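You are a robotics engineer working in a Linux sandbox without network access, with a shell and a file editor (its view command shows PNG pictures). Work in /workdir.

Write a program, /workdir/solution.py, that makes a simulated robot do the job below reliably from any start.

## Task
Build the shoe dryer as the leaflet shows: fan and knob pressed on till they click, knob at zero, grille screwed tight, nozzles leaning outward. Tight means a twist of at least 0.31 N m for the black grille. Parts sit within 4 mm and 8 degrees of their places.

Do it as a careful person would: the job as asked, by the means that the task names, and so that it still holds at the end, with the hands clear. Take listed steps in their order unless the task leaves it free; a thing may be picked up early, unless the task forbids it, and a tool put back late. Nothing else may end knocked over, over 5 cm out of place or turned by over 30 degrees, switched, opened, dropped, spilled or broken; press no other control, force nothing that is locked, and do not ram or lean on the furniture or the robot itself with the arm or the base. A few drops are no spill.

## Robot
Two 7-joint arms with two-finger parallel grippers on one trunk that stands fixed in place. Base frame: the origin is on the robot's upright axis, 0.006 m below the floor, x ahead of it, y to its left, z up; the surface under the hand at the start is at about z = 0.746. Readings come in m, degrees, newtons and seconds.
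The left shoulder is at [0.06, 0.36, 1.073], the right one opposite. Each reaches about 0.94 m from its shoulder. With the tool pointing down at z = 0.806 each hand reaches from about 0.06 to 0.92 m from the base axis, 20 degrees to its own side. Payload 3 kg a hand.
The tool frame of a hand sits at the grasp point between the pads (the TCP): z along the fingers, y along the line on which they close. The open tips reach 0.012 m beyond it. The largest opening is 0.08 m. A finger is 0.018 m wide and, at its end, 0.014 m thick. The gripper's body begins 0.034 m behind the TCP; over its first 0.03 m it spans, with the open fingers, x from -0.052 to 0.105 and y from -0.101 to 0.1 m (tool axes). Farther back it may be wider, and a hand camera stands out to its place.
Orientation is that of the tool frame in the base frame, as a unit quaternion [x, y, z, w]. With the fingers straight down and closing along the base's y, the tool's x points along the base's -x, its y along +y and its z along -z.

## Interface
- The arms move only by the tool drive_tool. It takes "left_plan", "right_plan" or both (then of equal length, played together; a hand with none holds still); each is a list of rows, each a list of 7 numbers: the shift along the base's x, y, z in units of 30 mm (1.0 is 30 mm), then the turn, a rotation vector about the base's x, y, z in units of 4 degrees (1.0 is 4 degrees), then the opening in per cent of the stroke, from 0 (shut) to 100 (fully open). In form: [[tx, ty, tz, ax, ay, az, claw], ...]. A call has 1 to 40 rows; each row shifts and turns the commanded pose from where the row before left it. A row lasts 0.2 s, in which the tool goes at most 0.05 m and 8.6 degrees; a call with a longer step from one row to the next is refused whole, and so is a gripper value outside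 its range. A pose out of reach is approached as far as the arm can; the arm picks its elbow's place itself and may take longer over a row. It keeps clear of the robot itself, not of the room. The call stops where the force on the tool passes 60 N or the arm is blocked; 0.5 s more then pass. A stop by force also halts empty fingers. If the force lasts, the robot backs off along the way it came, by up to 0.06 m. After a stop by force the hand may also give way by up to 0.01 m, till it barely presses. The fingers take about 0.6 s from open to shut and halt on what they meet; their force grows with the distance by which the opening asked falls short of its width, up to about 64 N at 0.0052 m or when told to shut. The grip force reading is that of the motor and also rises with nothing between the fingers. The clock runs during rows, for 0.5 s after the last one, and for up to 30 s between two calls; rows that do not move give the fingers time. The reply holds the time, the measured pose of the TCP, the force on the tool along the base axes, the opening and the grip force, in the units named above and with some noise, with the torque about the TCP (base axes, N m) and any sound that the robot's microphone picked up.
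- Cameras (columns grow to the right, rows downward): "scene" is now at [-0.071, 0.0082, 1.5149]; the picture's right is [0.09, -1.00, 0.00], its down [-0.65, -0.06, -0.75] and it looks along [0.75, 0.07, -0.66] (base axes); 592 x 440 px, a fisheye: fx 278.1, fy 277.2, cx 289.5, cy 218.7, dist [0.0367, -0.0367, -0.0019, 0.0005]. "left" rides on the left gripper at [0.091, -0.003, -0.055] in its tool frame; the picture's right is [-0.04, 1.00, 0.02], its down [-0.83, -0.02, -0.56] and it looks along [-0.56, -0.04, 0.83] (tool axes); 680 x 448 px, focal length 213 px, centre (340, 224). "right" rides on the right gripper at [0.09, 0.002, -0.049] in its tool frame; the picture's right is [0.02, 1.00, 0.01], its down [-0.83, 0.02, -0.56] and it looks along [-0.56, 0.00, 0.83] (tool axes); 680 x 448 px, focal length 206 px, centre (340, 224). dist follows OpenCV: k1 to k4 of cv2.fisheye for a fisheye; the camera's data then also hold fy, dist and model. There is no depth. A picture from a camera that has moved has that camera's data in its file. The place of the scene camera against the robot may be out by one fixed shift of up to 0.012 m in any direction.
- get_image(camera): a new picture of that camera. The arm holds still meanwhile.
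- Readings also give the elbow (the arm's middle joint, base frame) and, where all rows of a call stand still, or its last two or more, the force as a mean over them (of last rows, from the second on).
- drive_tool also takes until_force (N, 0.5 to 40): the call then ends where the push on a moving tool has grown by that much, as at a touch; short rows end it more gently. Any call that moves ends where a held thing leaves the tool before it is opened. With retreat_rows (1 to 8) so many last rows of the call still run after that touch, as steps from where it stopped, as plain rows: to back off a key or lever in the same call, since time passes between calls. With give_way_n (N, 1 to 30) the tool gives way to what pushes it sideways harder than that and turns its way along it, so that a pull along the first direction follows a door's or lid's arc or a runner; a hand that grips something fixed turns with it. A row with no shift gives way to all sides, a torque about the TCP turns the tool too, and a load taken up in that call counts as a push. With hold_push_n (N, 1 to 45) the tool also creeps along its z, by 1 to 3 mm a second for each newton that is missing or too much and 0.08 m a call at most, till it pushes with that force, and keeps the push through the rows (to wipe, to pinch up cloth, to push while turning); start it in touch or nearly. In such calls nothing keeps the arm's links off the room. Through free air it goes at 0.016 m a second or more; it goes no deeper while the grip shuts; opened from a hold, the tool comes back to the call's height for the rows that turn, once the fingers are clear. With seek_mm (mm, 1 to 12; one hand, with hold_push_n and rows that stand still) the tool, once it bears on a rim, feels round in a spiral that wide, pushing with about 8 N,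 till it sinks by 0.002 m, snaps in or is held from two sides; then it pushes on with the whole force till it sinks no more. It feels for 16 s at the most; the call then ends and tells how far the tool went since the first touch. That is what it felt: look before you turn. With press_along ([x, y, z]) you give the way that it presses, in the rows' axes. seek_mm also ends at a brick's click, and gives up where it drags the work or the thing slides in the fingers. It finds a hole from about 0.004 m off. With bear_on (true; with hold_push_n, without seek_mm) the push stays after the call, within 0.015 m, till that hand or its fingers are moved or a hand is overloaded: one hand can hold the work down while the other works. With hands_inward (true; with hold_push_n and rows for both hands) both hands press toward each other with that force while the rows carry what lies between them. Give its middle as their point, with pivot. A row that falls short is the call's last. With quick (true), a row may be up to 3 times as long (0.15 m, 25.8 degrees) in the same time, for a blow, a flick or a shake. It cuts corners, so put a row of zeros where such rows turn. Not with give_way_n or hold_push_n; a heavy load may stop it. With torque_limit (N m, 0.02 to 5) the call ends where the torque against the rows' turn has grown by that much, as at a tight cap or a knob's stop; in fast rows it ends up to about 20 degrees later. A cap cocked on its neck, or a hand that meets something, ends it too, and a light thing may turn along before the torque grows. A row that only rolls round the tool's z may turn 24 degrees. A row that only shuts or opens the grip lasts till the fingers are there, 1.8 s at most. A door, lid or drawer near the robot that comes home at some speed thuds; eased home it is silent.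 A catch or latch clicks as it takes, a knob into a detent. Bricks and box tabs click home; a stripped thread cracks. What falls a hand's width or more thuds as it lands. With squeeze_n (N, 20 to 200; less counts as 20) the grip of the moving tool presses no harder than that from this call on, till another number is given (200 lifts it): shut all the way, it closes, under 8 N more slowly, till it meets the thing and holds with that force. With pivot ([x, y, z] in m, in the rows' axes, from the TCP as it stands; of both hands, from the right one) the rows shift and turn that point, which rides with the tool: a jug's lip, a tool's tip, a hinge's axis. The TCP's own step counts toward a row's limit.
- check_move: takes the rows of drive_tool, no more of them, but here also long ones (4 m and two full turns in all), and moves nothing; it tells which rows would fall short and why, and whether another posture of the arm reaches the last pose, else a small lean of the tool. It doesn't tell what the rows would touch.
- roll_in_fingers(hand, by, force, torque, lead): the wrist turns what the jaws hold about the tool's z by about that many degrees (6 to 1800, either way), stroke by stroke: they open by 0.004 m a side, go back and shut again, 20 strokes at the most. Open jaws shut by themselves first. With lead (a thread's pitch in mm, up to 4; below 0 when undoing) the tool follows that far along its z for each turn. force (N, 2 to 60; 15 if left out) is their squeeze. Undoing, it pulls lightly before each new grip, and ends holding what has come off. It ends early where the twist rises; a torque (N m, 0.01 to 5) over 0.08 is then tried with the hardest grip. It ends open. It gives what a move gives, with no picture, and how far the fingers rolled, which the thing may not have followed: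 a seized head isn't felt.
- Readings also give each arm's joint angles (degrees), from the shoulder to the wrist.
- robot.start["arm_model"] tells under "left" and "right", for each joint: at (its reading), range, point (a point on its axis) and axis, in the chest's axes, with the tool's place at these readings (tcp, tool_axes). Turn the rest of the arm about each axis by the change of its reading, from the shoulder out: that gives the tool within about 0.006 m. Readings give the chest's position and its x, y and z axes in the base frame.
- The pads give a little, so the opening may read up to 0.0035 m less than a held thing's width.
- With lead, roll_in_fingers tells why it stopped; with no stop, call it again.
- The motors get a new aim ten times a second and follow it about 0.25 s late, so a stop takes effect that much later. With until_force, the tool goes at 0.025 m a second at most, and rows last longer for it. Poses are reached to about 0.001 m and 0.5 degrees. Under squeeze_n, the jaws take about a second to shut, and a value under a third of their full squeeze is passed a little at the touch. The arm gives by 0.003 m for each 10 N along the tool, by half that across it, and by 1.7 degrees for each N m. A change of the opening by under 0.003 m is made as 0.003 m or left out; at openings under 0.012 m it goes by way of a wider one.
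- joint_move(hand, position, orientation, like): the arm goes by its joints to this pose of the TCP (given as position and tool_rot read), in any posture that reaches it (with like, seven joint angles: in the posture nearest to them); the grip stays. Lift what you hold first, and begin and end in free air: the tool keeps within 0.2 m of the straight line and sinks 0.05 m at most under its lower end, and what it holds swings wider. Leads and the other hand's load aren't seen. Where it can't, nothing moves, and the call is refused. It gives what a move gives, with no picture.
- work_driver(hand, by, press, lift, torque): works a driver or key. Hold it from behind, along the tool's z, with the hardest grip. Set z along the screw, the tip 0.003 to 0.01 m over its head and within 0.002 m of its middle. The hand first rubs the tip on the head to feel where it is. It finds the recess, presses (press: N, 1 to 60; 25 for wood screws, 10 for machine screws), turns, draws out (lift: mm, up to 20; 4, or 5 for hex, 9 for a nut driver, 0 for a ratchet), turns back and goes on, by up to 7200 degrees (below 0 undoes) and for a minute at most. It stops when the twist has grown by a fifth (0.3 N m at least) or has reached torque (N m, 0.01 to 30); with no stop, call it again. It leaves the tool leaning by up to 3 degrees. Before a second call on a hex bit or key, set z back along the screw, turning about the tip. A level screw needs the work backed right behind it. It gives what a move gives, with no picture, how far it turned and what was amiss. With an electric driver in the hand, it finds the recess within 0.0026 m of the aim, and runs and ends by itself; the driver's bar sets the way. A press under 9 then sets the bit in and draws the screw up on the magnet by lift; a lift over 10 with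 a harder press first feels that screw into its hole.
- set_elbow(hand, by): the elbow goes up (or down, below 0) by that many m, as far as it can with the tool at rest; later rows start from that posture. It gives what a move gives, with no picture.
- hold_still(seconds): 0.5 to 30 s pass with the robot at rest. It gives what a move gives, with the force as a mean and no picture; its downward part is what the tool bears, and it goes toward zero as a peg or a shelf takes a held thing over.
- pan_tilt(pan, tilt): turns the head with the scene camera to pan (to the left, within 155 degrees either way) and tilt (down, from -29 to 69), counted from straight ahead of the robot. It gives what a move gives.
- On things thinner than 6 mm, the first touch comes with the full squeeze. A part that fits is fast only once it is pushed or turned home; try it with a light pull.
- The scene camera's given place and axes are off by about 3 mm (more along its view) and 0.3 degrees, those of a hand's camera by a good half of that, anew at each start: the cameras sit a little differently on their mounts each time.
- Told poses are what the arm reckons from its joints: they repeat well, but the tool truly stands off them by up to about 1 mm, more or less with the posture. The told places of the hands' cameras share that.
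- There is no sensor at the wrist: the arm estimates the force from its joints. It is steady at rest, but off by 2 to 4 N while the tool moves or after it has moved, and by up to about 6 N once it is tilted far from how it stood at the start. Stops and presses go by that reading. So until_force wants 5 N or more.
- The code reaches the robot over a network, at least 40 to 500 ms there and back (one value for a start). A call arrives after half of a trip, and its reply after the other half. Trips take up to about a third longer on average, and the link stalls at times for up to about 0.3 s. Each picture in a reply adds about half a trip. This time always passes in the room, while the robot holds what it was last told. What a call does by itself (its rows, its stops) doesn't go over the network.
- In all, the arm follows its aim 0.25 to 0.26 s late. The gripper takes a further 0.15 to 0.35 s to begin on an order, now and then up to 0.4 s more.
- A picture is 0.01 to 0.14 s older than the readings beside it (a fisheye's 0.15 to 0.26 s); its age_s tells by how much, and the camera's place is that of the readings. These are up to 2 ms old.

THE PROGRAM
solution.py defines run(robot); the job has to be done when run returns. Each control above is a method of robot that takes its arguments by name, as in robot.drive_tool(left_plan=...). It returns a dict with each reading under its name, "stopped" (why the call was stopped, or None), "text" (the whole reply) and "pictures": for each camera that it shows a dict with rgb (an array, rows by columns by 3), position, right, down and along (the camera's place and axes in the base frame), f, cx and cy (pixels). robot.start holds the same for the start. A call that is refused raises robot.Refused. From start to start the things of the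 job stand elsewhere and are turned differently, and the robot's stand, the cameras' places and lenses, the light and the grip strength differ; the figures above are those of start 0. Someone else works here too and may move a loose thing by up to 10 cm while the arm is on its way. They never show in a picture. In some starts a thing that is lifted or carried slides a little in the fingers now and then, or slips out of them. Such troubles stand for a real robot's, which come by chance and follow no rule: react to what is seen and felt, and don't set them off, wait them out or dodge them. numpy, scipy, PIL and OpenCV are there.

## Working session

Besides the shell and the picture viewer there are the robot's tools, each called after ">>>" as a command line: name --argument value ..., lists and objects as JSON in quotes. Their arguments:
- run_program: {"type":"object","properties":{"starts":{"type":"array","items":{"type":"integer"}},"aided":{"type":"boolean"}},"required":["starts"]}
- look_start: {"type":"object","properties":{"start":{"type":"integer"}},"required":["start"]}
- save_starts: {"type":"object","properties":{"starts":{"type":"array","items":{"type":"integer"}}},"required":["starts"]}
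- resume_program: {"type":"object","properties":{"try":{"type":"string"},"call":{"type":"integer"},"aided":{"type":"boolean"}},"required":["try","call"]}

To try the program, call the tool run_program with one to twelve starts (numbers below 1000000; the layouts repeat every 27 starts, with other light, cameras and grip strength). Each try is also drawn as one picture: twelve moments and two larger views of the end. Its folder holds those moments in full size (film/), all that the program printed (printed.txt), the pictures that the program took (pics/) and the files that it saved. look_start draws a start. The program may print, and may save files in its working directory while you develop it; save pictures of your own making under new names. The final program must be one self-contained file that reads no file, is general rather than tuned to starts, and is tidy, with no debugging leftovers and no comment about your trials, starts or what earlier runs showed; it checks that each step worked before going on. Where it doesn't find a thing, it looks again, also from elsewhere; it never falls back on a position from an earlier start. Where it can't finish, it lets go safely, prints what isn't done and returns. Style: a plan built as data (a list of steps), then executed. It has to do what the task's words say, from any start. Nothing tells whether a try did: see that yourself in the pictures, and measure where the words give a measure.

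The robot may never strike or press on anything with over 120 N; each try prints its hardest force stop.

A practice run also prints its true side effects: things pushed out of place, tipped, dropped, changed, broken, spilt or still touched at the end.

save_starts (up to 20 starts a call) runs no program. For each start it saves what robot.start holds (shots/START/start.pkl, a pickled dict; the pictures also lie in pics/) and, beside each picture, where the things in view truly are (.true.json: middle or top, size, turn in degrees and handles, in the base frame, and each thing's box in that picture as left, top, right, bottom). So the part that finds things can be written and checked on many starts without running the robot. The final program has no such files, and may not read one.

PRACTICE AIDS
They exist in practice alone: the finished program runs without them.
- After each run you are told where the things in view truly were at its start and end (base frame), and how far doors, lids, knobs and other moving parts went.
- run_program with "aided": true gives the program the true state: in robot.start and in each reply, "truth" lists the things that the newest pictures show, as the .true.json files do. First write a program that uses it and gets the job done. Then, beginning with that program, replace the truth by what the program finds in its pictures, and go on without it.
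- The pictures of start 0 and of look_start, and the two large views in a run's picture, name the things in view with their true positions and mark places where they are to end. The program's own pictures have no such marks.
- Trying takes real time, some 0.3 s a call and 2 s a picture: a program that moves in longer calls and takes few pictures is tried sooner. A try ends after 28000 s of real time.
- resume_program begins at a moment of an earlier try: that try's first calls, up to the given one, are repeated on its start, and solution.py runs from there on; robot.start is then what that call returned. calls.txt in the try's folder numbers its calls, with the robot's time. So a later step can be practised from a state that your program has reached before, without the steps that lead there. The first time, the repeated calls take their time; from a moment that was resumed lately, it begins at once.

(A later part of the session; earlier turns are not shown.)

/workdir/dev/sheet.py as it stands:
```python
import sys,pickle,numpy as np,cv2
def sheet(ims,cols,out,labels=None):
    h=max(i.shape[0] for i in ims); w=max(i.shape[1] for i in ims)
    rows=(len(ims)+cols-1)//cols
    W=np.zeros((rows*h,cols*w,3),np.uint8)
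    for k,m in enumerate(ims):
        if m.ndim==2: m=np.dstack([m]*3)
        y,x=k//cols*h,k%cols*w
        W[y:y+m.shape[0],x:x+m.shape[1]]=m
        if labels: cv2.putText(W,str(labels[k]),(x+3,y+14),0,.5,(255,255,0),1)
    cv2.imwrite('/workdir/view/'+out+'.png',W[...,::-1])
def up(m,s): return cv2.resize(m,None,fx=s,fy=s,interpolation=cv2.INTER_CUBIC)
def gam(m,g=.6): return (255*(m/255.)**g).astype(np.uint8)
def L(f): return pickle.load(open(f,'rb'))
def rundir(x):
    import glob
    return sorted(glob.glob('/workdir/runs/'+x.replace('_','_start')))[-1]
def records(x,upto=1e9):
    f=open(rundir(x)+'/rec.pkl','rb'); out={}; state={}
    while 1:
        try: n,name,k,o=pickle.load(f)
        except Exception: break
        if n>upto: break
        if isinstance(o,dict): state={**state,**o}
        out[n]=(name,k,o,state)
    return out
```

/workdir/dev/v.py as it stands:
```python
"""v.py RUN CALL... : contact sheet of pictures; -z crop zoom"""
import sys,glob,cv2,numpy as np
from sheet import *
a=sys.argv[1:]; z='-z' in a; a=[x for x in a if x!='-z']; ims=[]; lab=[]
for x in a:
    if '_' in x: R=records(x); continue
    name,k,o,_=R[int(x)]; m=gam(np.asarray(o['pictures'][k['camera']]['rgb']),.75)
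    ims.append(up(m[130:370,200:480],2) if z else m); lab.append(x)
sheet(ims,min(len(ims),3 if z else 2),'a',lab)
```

```bash
cd /workdir && wc -l src/*.py && sed -n 1,420p src/p4.py
```

```text
  316 src/p1.py
  362 src/p2.py
  286 src/p3.py
  911 src/p4.py
 1875 total


# ----------------------------------------------------------------------------------------------------- the robot

LEANT, SHORT, DROPPED = "the arm touched something", "out of reach", "the part has left the fingers"


class Rig:
    """The robot's controls in terms of poses."""

    def __init__(self, robot):
        self.robot, self.reading = robot, robot.start
        self.mounts = {hand: np.eye(4) for hand in HANDS}
        self.asked = {hand: self.opening(hand) for hand in HANDS}
        self.aim = {hand: self.pose(hand) for hand in HANDS}  # the commanded pose, which the measured one wavers about
        self.idle = {hand: np.zeros(3) for hand in HANDS}     # what the force reads without a touch
        self.clicked = False

    def call(self, control, **arguments):
        try:
            reply = getattr(self.robot, control)(**arguments)
        except self.robot.Refused as refusal:
            raise Setback(f"{control} was refused: {refusal}") from refusal
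        self.reading = {**self.reading, **reply}
        heard = reply["text"].partition("heard:")[2].partition("\n")[0]
        self.clicked |= "snap" in heard or "click" in heard
        return reply

    def pose(self, hand):
        return tool_pose(self.reading, hand)

    def height(self, hand, pose):
        """How far the tool stands above a pose."""
        return self.pose(hand)[2, 3] - pose[2, 3]

    def opening(self, hand):
        return self.reading[hand + "_gripper_width"] * 1000

    def force(self, hand):
        return np.array(self.reading[hand + "_contact_force"])

    def look(self, hand):
        return View(hand, self.call("get_image", camera=hand)["pictures"][hand], self.reading, self.mounts)

    def play(self, hand, changes, **options):
        """Drives the tool by rows of shifts and turns. Returns why it was stopped or fell short, if it did."""
        claw = float(min(100, self.asked[hand] / 0.8))
        rows = [[*map(float, change / np.repeat((30, 4), 3)), claw] for change in changes]
        for first in range(0, len(rows), 40):
            reply = self.call("drive_tool", **{hand + "_plan": rows[first:first + 40]}, **options)
            lag = way(self.pose(hand), reduce(nudged, changes[first:first + 40], self.aim[hand]))
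            self.aim[hand] = nudged(self.pose(hand), 0.75 * lag * (not reply["stopped"] and norm(lag) < 2))
            if "left the tool" in reply["text"]:
                self.call("hold_still", seconds=1)
                if not self.asked[hand] and self.opening(hand) < 5:
                    raise Setback(DROPPED)
            if "leant on" in reply["text"]:
                return LEANT
            if reply["stopped"] or (SHORT in reply["text"] and norm(lag) > 5):
                return reply["stopped"] or SHORT
        return None

    def drive(self, hand, *poses, pace=40, **options):
        """Drives the tool through the poses at so many mm a row."""
        poses = np.array([self.aim[hand], *poses])
        legs = way(poses[:-1], poses[1:])
        times = np.cumsum([0, *np.maximum(norm(legs[:, :3], axis=1) / pace, norm(legs[:, 3:], axis=1) / 8) + 1e-6])
        at = np.interp(np.linspace(0, times[-1], int(times[-1]) + 2), times, np.arange(len(poses)))
        leg = np.minimum(at.astype(int), len(legs) - 1)
        stops = nudged(poses[leg], legs[leg] * (at - leg)[:, None])
        return self.play(hand, way(stops[:-1], stops[1:]), **options)

    def reach(self, hand, pose, pace=20, within=1.1):
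        """Goes straight to a pose through free air, and makes up for what the arm falls short of it."""
        for _ in range(3):
            miss = way(self.pose(hand), pose)
            if norm(miss * np.repeat((1, 1.5), 3)) < within:
                return
            stopped = self.drive(hand, pose, pace=pace)
            if stopped == LEANT or stopped and norm(way(self.pose(hand), pose)) > 4 + within:
                raise Setback(f"the {hand} arm stopped: {stopped}")

    def lower(self, hand, pose, force=6):
        """Goes down to a pose till the tool touches something. Returns how far above the pose it stands."""
        self.idle[hand] = self.force(hand)
        if self.drive(hand, pose, pace=5, until_force=force) == LEANT:
            raise Setback(LEANT)
        return self.height(hand, pose)

    def weigh(self, hand):
        """The mean force on the tool at rest."""
        self.call("hold_still", seconds=1)
        return self.force(hand)

    def push(self, hand, force, rows=3, **options):
        force = float(force + self.idle[hand][2])
        return self.play(hand, np.zeros((rows, 6)), hold_push_n=force, press_along=[0, 0, -1], **options)

    def twist(self, hand, by):
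        """Turns clockwise under a push. Returns whether the torque ended the turn."""
        rows = np.tile((0, 0, 0, 0, 0, -1.6), (int(by / 1.6) + 1, 1))
        return "torque" in (self.play(hand, rows, hold_push_n=20, torque_limit=0.55) or "")

    def bear(self, hand, force):
        """Goes from a touch to a push of so many newtons straight down, or back to a touch."""
        for _ in range(6):
            excess = self.force(hand) - self.idle[hand] - (0, 0, force)
            if norm(excess) < 3 or (not force and excess[2] < 2):
                return
            self.play(hand, [np.append(np.clip(excess * (0.08, 0.08, 0.26), -5, 12), (0, 0, 0))])

    def grip(self, hand, opening):
        self.asked[hand] = opening
        self.play(hand, np.zeros((1, 6)))

    def raise_elbow(self, hand):
        """Swings the elbow back up if it has strayed to a side."""
        top = links(hand, posture(hand, self.pose(hand))[0])[0][:3, 3]
        stray = top - np.multiply(self.reading[hand + "_elbow"], 1000)
        if norm(stray) > 70 and stray[2] > 10:
            self.call("set_elbow", hand=hand, by=float(stray[2] / 1000))

    def straighten(self, hand, pose):
        """Goes by the joints to a pose close by, with the elbow right on top."""
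        self.call("joint_move", hand=hand, position=(pose[:3, 3] / 1000).tolist(),
                  orientation=Rotation.from_matrix(pose[:3, :3]).as_quat().tolist(),
                  like=np.insert(posture(hand, pose)[0], 2, 0).tolist())
        self.aim[hand] = self.pose(hand)

    def travel(self, hand, goal, terrain, load=(), within=2):
        """Goes up, over the terrain and down to the goal. load: points of what the hand holds, in the tool frame."""
        points = np.concatenate([finger_points(self.opening(hand)), finger_points(self.asked[hand]), BODY_POINTS, *load])
        path = terrain.path(hand, self.pose(hand), goal, points, bool(load))
        if terrain.headroom(moved(self.pose(hand), points), 24) < 10:
            self.drive(hand, path[0], pace=25)
        for stretch in np.array_split(path, len(path) // 14 + 1):
            stopped = self.drive(hand, *stretch)
            self.raise_elbow(hand)
            if stopped and norm(way(self.pose(hand), stretch[-1])) > 15:
                raise Setback(f"the {hand} arm stopped: {stopped}")
        self.reach(hand, within_reach(hand, goal), pace=30, within=within)


# -------------------------------------------------------------------------------------------- what is on the table

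BOARD = 8    # the thickness of the boards that most parts stand on
SURE = 0.33  # the likeness from which a thing counts as seen
# Where a hand looks at first: from the base ahead and to its own side, the tool's turn and tilt, and its distance.
SURVEY = ((0, 30, 70, 15, 230), (-20, 0, -20, -25, 230), (0, 60, -125, 0, 220),
          (20, 330, -85, 12, 290), (20, 330, 0, 15, 290), (40, 330, 60, 0, 280))


class Scene:
    """Finds the base, the leaflet and the parts, and keeps track of them."""

    def __init__(self, rig):
        self.rig, self.base, self.leaflet = rig, None, None
        self.table = 741.0
        self.home = np.eye(4)  # under the base as it was found, with x along that of its axes which leads ahead
        self.shapes, self.loose, self.seated = {}, [], {}
        self.bumps = []  # where the fingers have met something that was not seen

    def things(self, *without):
        return [t for t in (self.base, self.leaflet, *self.loose, *self.seated.values()) if t and t not in without]

    def terrain(self, *without, plus=(), level=None):
        return Terrain([*self.things(*without), *plus], level or self.table, self.bumps, self.home)

    def seat(self, step, about=0):
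        return self.base.pose @ shift(*np.multiply(step.seat, self.base.shape.scale)) @ turn(z=about)

    def free_places(self, parts, aside):
        """Poses in which such parts rest on the bare table in front of the base, about so far to either side."""
        shape, rests = parts[0].shape, []
        for pose in [*turn(*np.transpose(shape.kind.rests[:3] + (OVERTURNED,) * shape.kind.reversible)),
                     *(shift(*-part.pose[:3, 3]) @ part.pose for part in map(levelled, parts))]:
            rests += [pose] * all(angle(pose[2], rest[2]) > 15 for rest in rests)
        turned = (turn(z=np.arange(0, 360, 30))[:, None] @ rests).reshape(-1, 4, 4) @ shift(*-shape.middle)
        turned = shift(z=self.table - moved(turned, shape.corners)[..., 2].min(1)) @ turned
        spots = lattice(range(-300, -200, 30), range(-180, 181, 30), 0)
        cost = abs(abs(spots[:, 1]) - aside) + 3 * np.maximum(abs(spots[:, 1]) + spots[:, 0] + 120, 0)
        spots = moved(self.home, spots) * (1, 1, 0)
        taken = np.concatenate([moved(t.pose, t.shape.skin[:500]) for t in self.things()] + self.bumps) * (1, 1, 0)
        cost += 600 * ramp(cKDTree(taken).query(spots)[0], 140, 30) ** 2 + 0.2 * abs(spots[:, 1])
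        return (shift(*spots[np.argsort(cost)[:2]].T)[:, None] @ turned).reshape(-1, 4, 4)

    def missing(self):
        wanted = [step.kind for step in PLAN if step.name not in self.seated]
        return [kind for kind in KINDS for _ in range(wanted.count(kind) - sum(t.shape.name == kind for t in self.loose))]

    def fly(self, hand, pose):
        """Takes an empty hand to a pose, high enough for things that have not been found if the arm can rise so far."""
        try:
            self.rig.travel(hand, pose, self.terrain(level=self.table + 150), within=15)
        except Setback as setback:
            if SHORT not in str(setback) or not self.shapes:
                raise
            self.rig.travel(hand, pose, self.terrain(), within=15)

    def park(self, hand):
        pose = parked(hand, self.home)
        if norm(way(self.rig.pose(hand), pose)) > 30:
            self.fly(hand, pose @ turn(z=posture(hand, self.rig.pose(hand))[0][5] - posture(hand, pose)[0][5]))
            self.rig.straighten(hand, pose)

    def look_at(self, hand, x, y, about, tilt, distance):
        """A picture of a spot on the table from as near to the given viewpoint as the hand can get."""
        self.park(OTHER[hand])
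        inward, up, turned = lattice(np.linspace(-0.6, 0.6, 49), range(0, 200, 20), (-40, -20, 0, 20, 40)).T
        spots = (x, y) + np.outer(inward, shoulder(hand)[:2] - (x, y))
        poses = shift(*spots.T, self.table + up) @ turn(z=about + turned) @ turn(y=180 - tilt) @ shift(z=-distance)
        (joints, strain), terrain = posture(hand, poses), self.terrain()
        points = moved(poses, np.concatenate([finger_points(80)[::4], BODY_POINTS]))
        clearance = np.minimum(terrain.headroom(points, 60), terrain.arm_headroom(hand, joints))
        free = (clearance > 30) & terrain.has_room(hand, joints) & (poses[:, 0, 3] > 340)
        cost = np.where(free, strain + 15 * abs(inward) + 0.02 * up + 0.05 * abs(turned), np.inf)
        if cost.min() < np.inf:
            self.rig.asked[hand] = 80
            self.fly(hand, poses[cost.argmin()])
        return self.rig.look(hand)

    def plausible(self, thing):
        """Whether a thing can be there: the leaflet behind the base, a part on the table or the base and clear of the leaflet."""
        if thing.shape.name in ("base", "leaflet"):
            return not self.base or moved(inv(thing.pose), self.base.middle)[0, 0] < -130

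        def within(pose, middle, reach):
            return (abs(moved(inv(pose), thing.middle)[0, :2] - middle) < reach).all()

        high = thing.foot > self.table + 30
        return (within(self.home, (-35, 0), (415, 650)) and within(self.base.pose, 0, 130 if high else 95) == high
                and not (self.leaflet and within(self.leaflet.pose, (210, 0), (200, 225))))

    def search(self, shape, views, area, levels, spread=(3, 3, 3, 4, 4, 10), anyhow=False, rounds=3):
        """The thing of this shape, not yet known, that the views show best; None if they show none."""
        known, found = self.things(), [(0, None)]
        for count in range(rounds + 2 * anyhow):
            if max(score for score, _ in found) < 1.6 * SURE:
                guesses = list(filter(self.plausible, sightings(shape, views, known, area, levels, count >= rounds)))
                fits = [recognise(guess, views, known, spread) for guess in guesses[:10 if count == 1 else 4]]
                found += [(score, thing) for score, thing in fits if self.plausible(thing)]
        score, thing = max(found, key=lambda pair: pair[0])
        return thing if score > SURE * (0.7 if shape.name in ("grille", "base") else 1) else None

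    def find_leaflet(self, views):
        (x, y, _), before, self.leaflet = self.base.middle, self.leaflet, None
        self.leaflet = self.search(Shape("leaflet", 1), views, ((x + 100, x + 550), (y - 500, y + 700)), [self.table + 7],
                                   (14, 14, 2, 0.3, 0.3, 4), rounds=6) or before

    def overview(self):
        """Finds the base and the leaflet roughly, from high above the near side of the table."""
        for hand in HANDS:
            self.rig.drive(hand, shift(z=max(0, 1100 - self.rig.pose(hand)[2, 3])) @ self.rig.pose(hand))
        for ahead, aside in ((480, 220), (540, 300), (430, 170), (520, 180)):
            for hand in HANDS:
                self.fly(hand, shift(ahead, aside * SIDE[hand], 1130) @ turn(y=168))
            views, self.base, self.leaflet = [self.rig.look(hand) for hand in HANDS], None, None
            base = self.search(Shape("base", 0.96), views, ((350, 1000), (-500, 600)), [self.table], (8, 8, 6, 0, 0, 8))
            if base:
                self.base = calibrate(base, views, [])
                self.table = self.base.pose[2, 3]
                self.find_leaflet(views)
            if self.leaflet:
                return
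        if not self.base:
            raise Setback("the base is not to be seen")

    def survey(self):
        """Looks over the whole table, measures the base and the cameras, and finds the parts."""
        self.loose = []
        self.overview()
        x, y, _ = self.base.middle
        self.home = max(self.base.pose @ turn(z=(0, 90, 180, 270)), key=lambda pose: pose[0, 0])
        views = [self.look_at(hand, x + ahead, y + aside * SIDE[hand], about * SIDE[hand], tilt, distance)
                 for hand in HANDS for ahead, aside, about, tilt, distance in SURVEY]
        self.base = calibrate(as_marked(self.base, views, [], lambda twin: 0), views, [])
        above = [view for view in views if abs(view.tool[1, 3] - y) < 180]
        if any((likeness(self.base, [view], []) or 1) < 0.15 for view in above):
            raise Setback("the pictures do not agree on the base")
        self.shapes = {kind: Shape(kind, self.base.shape.scale) for kind in KINDS}
        self.table = self.base.pose[2, 3]
        self.find_leaflet(views)
        self.find_missing(views, ((x - 350, x + 400), (y - 650, y + 650)))
        self.base = calibrate(self.base, views, self.loose)
        self.table = self.base.pose[2, 3]

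    def find_missing(self, views, area, anyhow=False):
        """Adds the parts that the views show; anyhow: also those that lie askew or on the base."""
        levels = [self.table, self.table + BOARD, self.table + 60 * self.base.shape.scale][:2 + anyhow]
        for kind in self.missing():
            thing = self.search(self.shapes[kind], views, area, levels, anyhow=anyhow)
            if thing:
                self.loose.append(thing)

    def look_around(self, spot, step=None, anyhow=False):
        """Looks at a spot from three sides and brings up to date what is known of the things around it."""
        x, y = spot[:2]
        hand = "left" if y > 0 else "right"
        views = [self.look_at(hand, x, y, about * SIDE[hand], 12, RANDOM.uniform(210, 280))
                 for about in RANDOM.uniform(-105, -65) + np.array([0, 75, 150])]
        for thing in self.things(self.leaflet):
            distance = norm(thing.middle[:2] - (x, y))
            least = SURE * (0.55 if thing not in self.loose else 1.6 if distance < 20 else 0.9)
            if distance < 200 and not self.follow(thing, views, least=least):
                self.lose(thing, views)
        if step and step.kind in self.missing() and norm(self.seat(step)[:2, 3] - (x, y)) < 140:
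            self.find_seated(step, views)
        self.find_missing(views, ((x - 250, x + 250), (y - 250, y + 250)), anyhow)

    def lose(self, thing, views):
        """Forgets a part that is gone. The base is looked for nearby."""
        if thing is self.base:
            (x, y, _), seated = thing.middle, self.seated
            self.base, self.seated = None, {}
            found = self.search(thing.shape, views, ((x - 200, x + 200), (y - 200, y + 200)), [thing.foot], (8, 8, 1, 0, 0, 8))
            self.base, self.seated = thing, seated
            self.put(thing, (found or thing).pose)
        elif thing.shape.name not in ("fan", "filter", "grille") or "grille" not in self.seated:
            self.loose = [t for t in self.loose if t is not thing]
            self.seated = {name: t for name, t in self.seated.items() if t is not thing}

    def find_seated(self, step, views):
        """Takes the step's part as seated if the views show it in its seat."""
        guess = Thing(self.shapes[step.kind], self.seat(step, step.turns[0]))
        score, thing = recognise(guess, views, self.things(), (1, 1, 3, 1, 1, 5))
        if score > SURE and norm(thing.middle[:2] - guess.middle[:2]) < 4:
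            self.seated.setdefault(step.name, thing)

    def put(self, thing, pose):
        for seated in self.seated.values() if thing is self.base else ():
            seated.pose = pose @ inv(thing.pose) @ seated.pose
        thing.pose = pose

    def follow(self, thing, views, held=(), least=0.55 * SURE):
        """Corrects the pose of a thing by a little. False where the views don't show it there."""
        others, anchor = [*self.things(thing), *held], None
        if thing is self.base:
            spread = (3, 3, 0.3, 0.01, 0.01, 2)
        elif thing in self.loose:
            spread = (2.5, 2.5, 0.6, 0.3, 0.3, 4)
        else:
            spread, anchor = (0.4, 0.4, 2, 0.6, 0.6, 2), thing.pose @ shift(z=thing.shape.middle[2] * (1 - thing.pose[2, 2]))
        again = fit(thing, views, others, spread, anchor)
        score = likeness(again, views, others, coloured=0.5 * (thing in self.loose or thing.foot > self.base.top))
        if score is not None and score > least:
            self.put(thing, again.pose)
        return score is None or score > least


# ------------------------------------------------------------------------------------------------------- the job

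class Job:
    """Carries out the steps of the plan."""

    def __init__(self, robot):
        self.rig = Rig(robot)
        self.scene = Scene(self.rig)
        self.grips, self.done, self.setbacks = {}, set(), dict.fromkeys(PLAN, 0)
        self.holder = None   # the hand that holds a part
        self.held = None     # that part, with its pose in the tool frame
        self.picked = None   # the same part as it stood before
        self.concern = None  # the spot to look at after a setback
        self.aside = []      # parts that have been put out of the way
        self.unseen = []     # the kinds of part that the last search did not find
        self.sunk = 0        # how far the thread has drawn its part down

    def run(self):
        for step in iter(self.next_step, None):
            try:
                self.prepare(step, self.setbacks[step])
                if step is self.next_step():
                    self.carry_out(step)
            except Setback as setback:
                print(f"{step.name}: {setback}")
                self.setbacks[step] += 1
                if self.setbacks[step] > 11:
                    return

    def next_step(self):
        self.done &= set(self.scene.seated)
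        return next((step for step in PLAN if step.name not in self.done), None)

    def withdraw(self):
        for action in (self.let_go, *(lambda hand=hand: self.scene.park(hand) for hand in HANDS)):
            try:
                action()
            except Setback as setback:
                print(f"withdrawing: {setback}")

    def prepare(self, step, setbacks):
        """Frees the hands and makes sure that the parts are known."""
        scene, concern = self.scene, self.concern
        if setbacks:
            self.withdraw()
            self.let_go()
        if not scene.shapes:
            scene.survey()
        if concern is not None:
            scene.look_around(concern, step, anyhow=setbacks > 0)
        self.concern = None
        for ahead, aside in ((0, 0), (0, -300), (0, 300), (-200, -200), (-200, 200), (150, -450), (0, 500)):
            at_hand = step.name in scene.seated or any(thing.shape.name == step.kind for thing in scene.loose)
            if at_hand and scene.missing() in ([], self.unseen):
                break
            scene.look_around(moved(scene.home, (ahead, aside, 0))[0], step, anyhow=True)
        self.unseen = scene.missing()

    def carry_out(self, step):
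        for _ in range(8):
            if step.name not in self.scene.seated:
                part, moves = self.route(step)
                for move in moves:
                    getattr(self, move.action)(step, move, part)
        if step.name not in self.scene.seated:
            raise Setback("the part was set down too often")
        getattr(self, step.finish)(step, self.scene.seated[step.name])
        self.done.add(step.name)
        self.concern, self.rig.clicked = None, False
        if not self.next_step():
            self.scene.look_around(self.scene.base.middle)
```

```bash
cd /workdir && sed -n 420,911p src/p4.py
```

```text
            self.scene.look_around(self.scene.base.middle)

    # Choosing the moves

    def grips_of(self, shape):
        if shape.name not in self.grips:
            self.grips[shape.name] = Grips(shape)
        return self.grips[shape.name]

    def pick_costs(self, parts, *without):
        terrains = (self.scene.terrain(part, *without, level=min(part.foot, self.scene.table + BOARD)) for part in parts)
        return np.concatenate([self.grips_of(p.shape).costs([p.pose], t, from_above) for p, t in zip(parts, terrains)])

    def in_the_way(self, parts, further=True):
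        """Yields the things that bar the most open grip on any of these parts, and then those that hem them in."""
        scene = self.scene
        near = [t for t in (*scene.loose, scene.base) if t not in parts and min(norm(t.middle - p.middle) for p in parts) < 350]
        free = self.pick_costs(parts, *near)
        bars = [np.isinf(self.pick_costs(parts, *(t for t in near if t is not thing))) for thing in near]
        best = np.argmin(free + sum(bar * (8 if t in (scene.base, *self.aside) else 4) for t, bar in zip(near, bars)))
        barring = [thing for thing, bar in zip(near, bars) if bar.flat[best] and free.flat[best] < np.inf]
        yield from barring
        for thing in barring if further else ():
            yield from self.in_the_way([thing], further=False)

    def forethought(self, step):
        """Yields the things that have to be moved while the dryer is still low."""
        scene, to_come = self.scene, [s for s in PLAN if s.name not in self.scene.seated]
        parts = [Thing(scene.shapes[s.kind], scene.seat(s, s.turns[0])) for s in to_come]
        bare, built = scene.terrain(*scene.loose), scene.terrain(*scene.loose, plus=parts)
        if any(Router(self.grips_of(p.shape), "insert", [p.pose], bare).cost.min() > 3 for s, p in zip(to_come, parts) if s.onto):
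            yield scene.base
        for part in scene.loose if parts[to_come.index(step)].top > scene.base.top + 50 else ():
            now, later = (self.grips_of(part.shape).costs([part.pose], terrain, from_above).min() for terrain in (bare, built))
            if later >= max(4, now + 1) and self.setbacks[step] < 5:
                yield part
                yield from self.in_the_way([part])

    def route(self, step):
        """The thing to take next for this step and the moves to make with it."""
        scene, shape = self.scene, self.scene.shapes[step.kind]
        parts = [thing for thing in scene.loose if thing.shape is shape]
        if not parts:
            raise Setback("the part is not to be seen")
        for found in filter(None, map(self.way_aside, self.forethought(step))):
            return found
        seats = scene.seat(step, step.turns)
        if shape.kind.reversible:
            seats = np.concatenate([seats, seats @ shape.about_middle(turn(*OVERTURNED))])
        router = Router(self.grips_of(shape), "insert", seats, scene.terrain())
        turns = Rotation.random(400, random_state=RANDOM).as_rotvec(degrees=True)
        in_air = shift(450, np.clip(scene.home[1, 3] / 2, -50, 120), scene.table + 210) @ turn(*turns.T) @ shift(*-shape.middle)
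        on_table = scene.free_places(parts, 0)
        return router.route(parts, self.pick_costs(parts), on_table, in_air) or self.make_room(parts)

    def make_room(self, parts):
        scene, away = self.scene, -np.sign(parts[0].middle[1])
        beside = norm(parts[0].middle - scene.base.middle) < 280
        for thing in [*self.in_the_way(parts), *parts] + [scene.base] * int(beside):
            found = self.way_aside(thing, away)
            if found:
                return found
        self.concern, self.aside, scene.bumps = parts[0].middle, [], []
        scene.loose.remove(parts[0])
        raise Setback("no hand can bring the part to its seat")

    def way_aside(self, thing, side=0):
        """What to take hold of and the moves that bring a thing toward the free front of the table, if there are any."""
        if self.aside.count(thing) > 1 + 2 * abs(side) * (thing is self.scene.base):
            return None
        found = self.by_sliding(side) if thing is self.scene.base else self.by_carrying(thing) or self.by_dragging(thing)
        self.aside += [thing] * bool(found)
        return found

    def by_sliding(self, side):
        """The base is drawn forward, and a little to the given side, by a socket or by a duct that stands in one."""
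        scene, base = self.scene, self.scene.base
        ahead, aside, _ = moved(inv(scene.home), base.middle)[0]
        handles = [base, *(thing for thing in scene.seated.values() if thing.shape.kind.reversible)]
        costs = [self.pick_costs([t])[0] + self.grips_of(t.shape).askew + (t.top - base.top) / 20 for t in handles]
        handle, total = min(zip(handles, costs), key=lambda pair: pair[1].min())
        h, g = np.unravel_index(total.argmin(), total.shape)
        for across in (35 * side * (side * aside < 50), 0):
            slide = scene.home @ shift(-45, across) @ inv(scene.home)
            free = Terrain(scene.loose, scene.table).headroom(moved(slide @ base.pose, base.shape.skin), 2) >= 0
            if free and ahead > -65 - 60 * abs(side) and total.min() < np.inf:
                return handle, [Move("draw", HANDS[h], g, slide @ handle.pose)]
        return None

    def by_carrying(self, part):
        router = Router(self.grips_of(part.shape), "set_down", self.scene.free_places([part], 150), self.scene.terrain())
        total = self.pick_costs([part])[0] + router.cost
        h, g = np.unravel_index(total.argmin(), total.shape)
        return (part, [Move("pick", HANDS[h], g, part.pose), *router.chain[h, g]]) if total.min() < np.inf else None

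    def by_dragging(self, part):
        """The drag after which a part is easiest to take, be it with the things around it or once they are gone."""
        scene, tools = self.scene, pokes(part)
        if part.top > scene.table + 62 or self.pick_costs([part]).min() < np.inf:
            return None
        terrains = scene.terrain(part, level=part.foot), scene.terrain(*scene.things(scene.leaflet), level=part.foot)
        offsets = np.concatenate([np.zeros((1, 3)), *(circle(length, 0, 16) for length in (30, 50, 70, 100))])
        swept = moved(part.pose, part.shape.skin[:300]) + np.multiply.outer((0.25, 0.5, 0.75, 1), offsets[:, None])
        offsets = offsets[(terrains[0].headroom(swept, 2).min(0) > -3) | ~offsets.any(1)]
        picks = [self.grips_of(part.shape).costs(shift(*offsets.T) @ part.pose, t, from_above).min((1, 2)) for t in terrains]
        costs = np.minimum(picks, 12).sum(0) + norm(offsets, axis=1) / 100
        for offset in offsets[np.argsort(costs)[:(costs < costs[0]).sum()]]:
            total = 5 * tools[:, 2, 2] + [sum(terrains[0].cost(hand, at, np.zeros(len(at))) for at in (tools, shift(*offset) @ tools))
                                          for hand in HANDS]
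            if total.min() < np.inf:
                h, g = np.unravel_index(total.argmin(), total.shape)
                return part, [Move("drag", HANDS[h], g, shift(*offset) @ part.pose)]
        return None

    def best_grip(self, part):
        """The hand and the grip with which to work on a part where it is."""
        grips = self.grips_of(part.shape)
        total = self.pick_costs([part])[0] + grips.askew + grips.poorness
        if total.min() == np.inf:
            raise Setback("no hand gets at the part")
        h, g = np.unravel_index(total.argmin(), total.shape)
        return HANDS[h], g

    # Keeping an eye on things

    @property
    def carried(self):
        return Thing(self.held.shape, self.rig.pose(self.holder) @ self.held.pose)

    def check_hold(self):
        self.concern = self.carried.middle
        if self.rig.opening(self.holder) < 5:
            self.holder = self.held = None
            raise Setback(DROPPED)

    def follow_held(self, view, strained=False):
        """Measures how the part sits in the fingers. strained: it has borne a load and may well have slid."""
        self.check_hold()
        part, tool, others = self.carried, self.rig.pose(self.holder), self.scene.things()
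        steady = fit(part, [view], others, (0.3, 0.7, 0.2, 0.3, 0.1, 0.7), tool)
        slid, sunk = (fit(Thing(part.shape, raised(tool, -drop) @ self.held.pose), [view], others, (3, 0.7, 4, 1, 6, 1.5), tool)
                      for drop in (0, 14))
        scores = [likeness(thing, [view], others, coloured=0) or SURE for thing in (steady, slid, sunk)]
        if scores[2] > scores[1] + 0.06:
            slid, scores[1] = sunk, scores[2]
        spots = [view.pixel(moved(view.inward @ thing.pose, part.shape.core)) for thing in (steady, slid)]
        if max(scores) < 0.5 * SURE:
            raise Setback("the part does not sit in the fingers as it should")
        has_slid = scores[1] > scores[0] + 0.06 and np.percentile(norm(spots[1] - spots[0], axis=1), 80) > 3 * (not strained)
        part = slid if has_slid else steady
        try:
            self.check_marks(part, view, others)
        finally:
            self.held.pose = inv(tool) @ part.pose

    def check_marks(self, part, view, others):
        before, part.pose = part.pose, as_marked(part, [view], others, lambda twin: 0.04 * (twin is part)).pose
        if norm(way(before, part.pose)[3:]) > 22:
            self.concern = None
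            raise Setback(f"the {part.shape.name} is turned another way than it seemed")

    def watch(self, hand, *things):
        """Takes a picture and follows the held part and these things in it."""
        view = self.rig.look(hand)
        if self.held:
            self.follow_held(view)
        for thing in things:
            self.concern = thing.middle
            if not self.scene.follow(thing, [view], [self.carried] if self.held else []):
                raise Setback(f"the {thing.shape.name} is not where it was")
            if thing in self.scene.loose:
                self.check_marks(thing, view, self.scene.things(thing))
        return view

    # Handling a part

    def approach(self, hand, part, grip, opening):
        """Brings the open fingers down to a grip on the part. Returns by how much they have stopped short."""
        rig, scene = self.rig, self.scene
        watched = [scene.base] * (part in scene.seated.values()) + [part]
        self.concern = part.middle
        scene.park(OTHER[hand])
        rig.asked[hand] = opening
        rise = max(part.top - (part.pose @ grip)[2, 3], 0)
        rig.travel(hand, raised(part.pose @ grip, rise + 35), scene.terrain())
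        self.watch(hand, *watched)
        rig.reach(hand, within_reach(hand, raised(part.pose @ grip, rise + 18)))
        for _ in range(2):
            short = rig.lower(hand, part.pose @ grip)
            if short < 2:
                break
        self.watch(hand, *watched)
        return short

    def close_on(self, hand, width):
        self.rig.grip(hand, 0)
        if not -5.5 < self.rig.opening(hand) - width < 3:
            self.rig.grip(hand, width + Grips.SLACK)
            raise Setback("the fingers did not close on the part")

    def take_hold(self, hand, part, g):
        rig, grips = self.rig, self.grips_of(part.shape)
        try:
            short = self.approach(hand, part, grips.poses[g], grips.openings[g])
            tips = moved(rig.pose(hand), finger_points(rig.opening(hand)))
            if short > np.clip((part.top - tips[:, 2].min()) / 2.5, 4, 8):
                self.scene.bumps.append(tips[tips[:, 2] < tips[:, 2].min() + 3])
                raise Setback("the fingers met something on the way down")
            rig.reach(hand, shift(z=short + 0.5 if short > 1.5 else 0) @ part.pose @ grips.poses[g], pace=5)
            if short < 1.5:
                rig.idle[hand] = rig.weigh(hand)
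            self.close_on(hand, grips.widths[g])
        except Setback as setback:
            if LEANT in str(setback):
                self.scene.bumps.append(self.scene.terrain().lowest_of_arm(hand, rig.pose(hand)))
            self.back_out(hand, part)
            raise

    def back_out(self, hand, part):
        height = part.top + 35 - self.rig.pose(hand)[2, 3]
        if height > 3:
            self.rig.drive(hand, within_reach(hand, raised(self.rig.pose(hand), height)), pace=12)

    def lift_off(self, hand, part):
        """Opens the fingers and lifts them off the part."""
        rig = self.rig
        rig.bear(hand, 0)
        rig.grip(hand, rig.opening(hand) + Grips.SLACK + 1)
        self.back_out(hand, part)

    def release(self):
        """Leaves the held part where it is, and returns it."""
        self.rig.bear(self.holder, 0)
        hand, part = self.holder, self.held
        part.pose = self.carried.pose
        self.holder = self.held = None
        self.lift_off(hand, part)
        return part

    def carry(self, place):
        """Takes the held part to a pose in free air."""
        try:
            self.rig.travel(self.holder, place @ inv(self.held.pose), self.scene.terrain(),
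                            [moved(self.held.pose, self.held.shape.skin[:400])])
        finally:
            self.check_hold()

    def let_go(self):
        """Puts a part that is still held down on the table, in the way that takes the least tipping."""
        if not self.held:
            return
        self.check_hold()
        hand, places = self.holder, self.scene.free_places([self.picked], 0)
        tools = places @ inv(self.held.pose)
        cost = self.scene.terrain().cost(hand, shift(z=3) @ tools, np.full(len(tools), self.rig.opening(hand) + Grips.SLACK))
        place = places[np.argmin(np.minimum(cost, 50) + 5 * tools[:, 2, 2])]
        self.carry(shift(z=30) @ place)
        self.rig.lower(hand, shift(z=-10) @ place @ inv(self.held.pose))
        self.scene.loose.append(self.release())

    # The moves

    def pick(self, step, move, part):
        rig, hand = self.rig, move.hand
        self.take_hold(hand, part, move.grip)
        self.scene.loose.remove(part)
        self.picked = Thing(part.shape, part.pose)
        on_peg = part.shape.kind.hollow and abs(part.pose[2, 2]) > 0.9 and part.foot > self.scene.table + BOARD / 2
        self.holder, self.held, part.pose = hand, part, inv(rig.pose(hand)) @ part.pose
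        start = rig.pose(hand)
        if not self.lifts_alone(hand) and on_peg:
            self.work_off(hand, start)

    def lifts_alone(self, hand):
        """Lifts the held part by more than a peg's height. The weight and the wood grain tell if its board comes along."""
        rig, before = self.rig, self.watch(hand)
        rig.reach(hand, shift(z=17) @ rig.pose(hand), pace=6, within=3)
        load, stays = (rig.idle[hand] - rig.weigh(hand))[2], ground_stays(self.picked, before, self.watch(hand))
        return load < 1.7 + 5 * stays

    def work_off(self, hand, start):
        """Rocks a part that sits tight on its peg slowly about its foot, so that the board's weight draws the peg out."""
        rig, foot, width = self.rig, shift(*self.picked.pose[:2, 3], self.picked.foot), self.rig.opening(hand)
        leans = shift(z=13) @ foot @ turn(*np.outer(self.picked.pose[:3, 0], (0, 5, -5, 0))) @ inv(foot) @ start
        board = self.scene.table + BOARD
        for count in range(1, 21):
            rig.reach(hand, leans[0], pace=6, within=3)
            rig.drive(hand, *leans, pace=0.5)
            slipping = rig.opening(hand) < width - 1.5
            if slipping or count % 5 == 0:
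                alone = self.lifts_alone(hand)
                self.follow_held(rig.look(hand), strained=True)
                if alone and self.carried.foot > board + 18:
                    return
                if slipping or self.carried.foot < self.picked.foot + 23:
                    break
        back = shift(*(self.picked.pose - self.carried.pose)[:2, 3], min(0, board + 5 - self.carried.foot))
        rig.drive(hand, back @ rig.pose(hand), pace=3, until_force=10)
        self.release()
        raise Setback("the part is not yet off its peg")

    def draw(self, step, move, handle):
        """Slides the base over the table."""
        rig, hand, base = self.rig, move.hand, self.scene.base
        self.take_hold(hand, handle, move.grip)
        start = rig.pose(hand)
        rig.drive(hand, move.place @ inv(handle.pose) @ start, pace=5, until_force=25)
        self.scene.put(base, shift(*(rig.pose(hand) - start)[:2, 3]) @ base.pose)
        self.lift_off(hand, handle)
        self.scene.look_around(base.middle)

    def drag(self, step, move, part):
        """Slides a part that can't be gripped over the table, under the shut fingertips, as long as they stay on it."""
        rig, hand = self.rig, move.hand
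        self.approach(hand, part, inv(part.pose) @ shift(z=-4) @ pokes(part)[move.grip], 0)
        rig.push(hand, 8)
        stretch, level = shift(*(move.place - part.pose)[:2, 3] / 5), rig.pose(hand)[2, 3]
        for _ in range(5):
            rig.drive(hand, stretch @ rig.pose(hand), pace=3, hold_push_n=8, press_along=[0, 0, -1])
            if rig.pose(hand)[2, 3] < level - BOARD - 2:
                break
            part.pose = stretch @ part.pose
        self.back_out(hand, part)
        self.scene.look_around(part.middle, anyhow=True)

    def set_down(self, step, move, part):
        rig, hand = self.rig, move.hand
        self.carry(shift(z=25) @ move.place)
        self.watch(hand)
        tool = move.place @ inv(self.held.pose)
        rig.reach(hand, shift(z=14) @ tool)
        rig.lower(hand, shift(z=-8) @ tool)
        self.scene.loose.append(self.release())
        part.pose = shift(z=part.foot - self.scene.table if part.foot > self.scene.table + 4 else 0) @ move.place
        self.watch(hand, part)

    def hand_over(self, step, move, part):
        rig, giver, taker, grips = self.rig, self.holder, move.hand, self.grips_of(part.shape)
        grip = grips.poses[move.grip]
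        self.scene.park(taker)
        self.carry(shift(y=120 * SIDE[giver]) @ move.place)
        self.watch(giver)
        rig.asked[taker] = grips.openings[move.grip] + 6
        rig.travel(taker, move.place @ grip @ shift(z=-50), self.scene.terrain())
        try:
            rig.reach(giver, move.place @ inv(self.held.pose))
            for back in (-25, 0):
                self.check_hold()
                seen = fit(self.carried, [rig.look(taker)], [], (1.5, 1.5, 1.5, 1, 1, 1))
                rig.reach(taker, seen.pose @ grip @ shift(z=back), pace=8)
            self.close_on(taker, grips.widths[move.grip])
            self.holder, part.pose = taker, inv(rig.pose(taker)) @ seen.pose
            rig.grip(giver, rig.opening(giver) + 16)
        finally:
            free = giver if self.holder == taker else taker
            rig.drive(free, rig.pose(free) @ shift(z=-55), pace=12)
            for hand in (giver, taker):
                rig.drive(hand, shift(y=80 * SIDE[hand]) @ rig.pose(hand))
            self.scene.park(free)
        self.watch(taker)

    def insert(self, step, move, part):
        """Brings the part over its seat and lowers it in, with new tries close by where it stays on the rim."""
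        rig, scene, hand = self.rig, self.scene, move.hand
        carriers = [scene.base] + ([scene.seated[step.onto]] if step.onto else [])
        local, depth = inv(carriers[-1].pose) @ move.place, step.depth * part.shape.scale
        self.carry(shift(z=max(depth + 22, scene.base.top + 12 - scene.seat(step)[2, 3])) @ move.place)
        rig.clicked = False
        for attempt in range(30 if step.onto else 5):
            self.watch(hand, *carriers)
            tool = shift(*RANDOM.normal(0, 0.8 * ramp(attempt, 1, 4), 2)) @ carriers[-1].pose @ local @ inv(self.held.pose)
            rig.reach(hand, shift(z=depth + 5) @ tool, pace=10)
            if attempt:
                if self.goes_in(step, hand, tool, max(0.62 * depth, depth - 4)):
                    break
                rig.drive(hand, shift(z=depth + 5 - rig.height(hand, tool)) @ rig.pose(hand), pace=5, until_force=8)
        else:
            raise Setback("the part does not go in")
        height = max(0, rig.height(hand, tool))
        scene.seated[step.name] = self.release()
        part.pose = shift(z=height) @ carriers[-1].pose @ local
        self.gauge(step, hand, part)

    def goes_in(self, step, hand, tool, rim):
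        """Lowers the tool to a pose. Returns whether the part has passed the rim without tipping in the fingers."""
        rig, axis = self.rig, self.held.pose[:3, 2]
        if rig.lower(hand, shift(z=-7) @ tool) - 7 > rim and not step.onto:
            rig.push(hand, 8, seek_mm=4)
            rig.bear(hand, 0)
        self.check_hold()
        if rig.height(hand, tool) < -5:
            raise Setback("the part meets no seat")
        for force in (12, 20, 30, None) if rig.height(hand, tool) < rim else ():
            if step.onto:
                self.follow_held(rig.look(hand), strained=True)
            if angle(axis, self.held.pose[:3, 2]) > 6:
                break
            if not force or step.finish != "rest" or rig.height(hand, tool) < 2.2:
                return True
            rig.bear(hand, force)
        return False

    # Finishing a step

    def gauge(self, step, hand, part):
        """Sees how high a part stands in its seat."""
        scene = self.scene
        view, others = self.watch(hand, scene.base), scene.things(part)
        heights = np.arange(0, step.depth, 1.5) + scene.seat(step)[2, 3] - part.foot
        part.pose = max(shift(z=heights) @ part.pose, key=lambda pose: (
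            likeness(Thing(part.shape, pose), [view], others, coloured=0) or 0) - 0.001 * pose[2, 3])
        if not scene.follow(part, [view]):
            raise Setback("the part is not in its seat")
        if step.kind == "knob":
            self.check_marks(part, view, others)

    def set_pointer(self, step, knob):
        """Turns the knob in its seat till it points as the leaflet shows."""
        for tries_left in (3, 2, 1, 0):
            error = way(knob.pose, self.scene.seat(step, step.turns[0]))[5]
            if abs(error) < 7 - tries_left:
                return
            if tries_left:
                hand, g = self.best_grip(knob)
                self.take_hold(hand, knob, g)
                grip = inv(knob.pose) @ self.rig.pose(hand)
                poses = knob.pose @ turn(z=np.linspace(0, error, 12)) @ grip
                self.rig.play(hand, way(poses[:-1], poses[1:]), torque_limit=0.4)
                knob.pose = self.rig.pose(hand) @ inv(grip)
                self.lift_off(hand, knob)
                self.gauge(step, hand, knob)
        raise Setback("the knob does not point at zero")

    def rest(self, step, part):
        """Makes sure that the part is right down in its seat."""
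        for force in (15, 30, 45, None):
            if part.foot - self.scene.seat(step)[2, 3] < 2.5:
                return
            if force:
                hand, g = self.best_grip(part)
                self.take_hold(hand, part, g)
                self.rig.bear(hand, force)
                self.lift_off(hand, part)
                self.gauge(step, hand, part)
        raise Setback("the part does not go right down")

    def click(self, step, part):
        """Presses on the part with shut fingers till it clicks."""
        rig, grips = self.rig, self.grips_of(part.shape)
        if step.kind == "knob":
            self.set_pointer(step, part)
        if rig.clicked:
            return
        hand, g = self.best_grip(part)
        tips = moved(grips.poses[g], finger_points(0.0))
        lowest = tips[tips[:, 2] < tips[:, 2].min() + 1].mean(0)
        self.approach(hand, part, shift(*2 * part.shape.middle - lowest - (0, 0, 1)) @ grips.poses[g], 0)
        for force in (15, 30, 42, 52):
            if not rig.clicked:
                rig.bear(hand, force)
        self.lift_off(hand, part)
        if not rig.clicked:
            raise Setback("there was no click")

    def screw(self, step, part):
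        """Turns the part clockwise, as far as the wrist goes with each grip, till it is tight."""
        rig, grips = self.rig, self.grips_of(part.shape)
        straight = np.flatnonzero(grips.askew < 0.01)
        for _ in range(7):
            ways = [(LIMITS[hand][1, 5] - joints[5], hand, g) for hand in HANDS for g in straight
                    for joints, strain in [posture(hand, part.pose @ grips.poses[g])] if strain < np.inf]
            if not ways:
                raise Setback("no hand gets at the part")
            room, hand, g = max(ways, key=lambda w: w[0] + 200 * np.sign(SIDE[w[1]] * (part.middle[1] + 20)))
            self.take_hold(hand, part, g)
            rig.push(hand, 20)
            start = rig.pose(hand)
            tight = rig.twist(hand, min(room, 240)) and rig.twist(hand, 14)
            self.sunk += (start - rig.pose(hand))[2, 3]
            part.pose = rig.pose(hand) @ inv(start) @ part.pose
            self.lift_off(hand, part)
            if tight and self.sunk > 1.2:
                return
        raise Setback("the thread does not take")


def run(robot):
    job = Job(robot)
    job.run()
    job.withdraw()
    left = [step.name for step in PLAN if step.name not in job.done]
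    print("Not done: " + ", ".join(left) if left else "The shoe dryer is built.")
```

```bash
cd /workdir/dev && python3 v.py 058_1008 544 549
```

```text
(no output)
```

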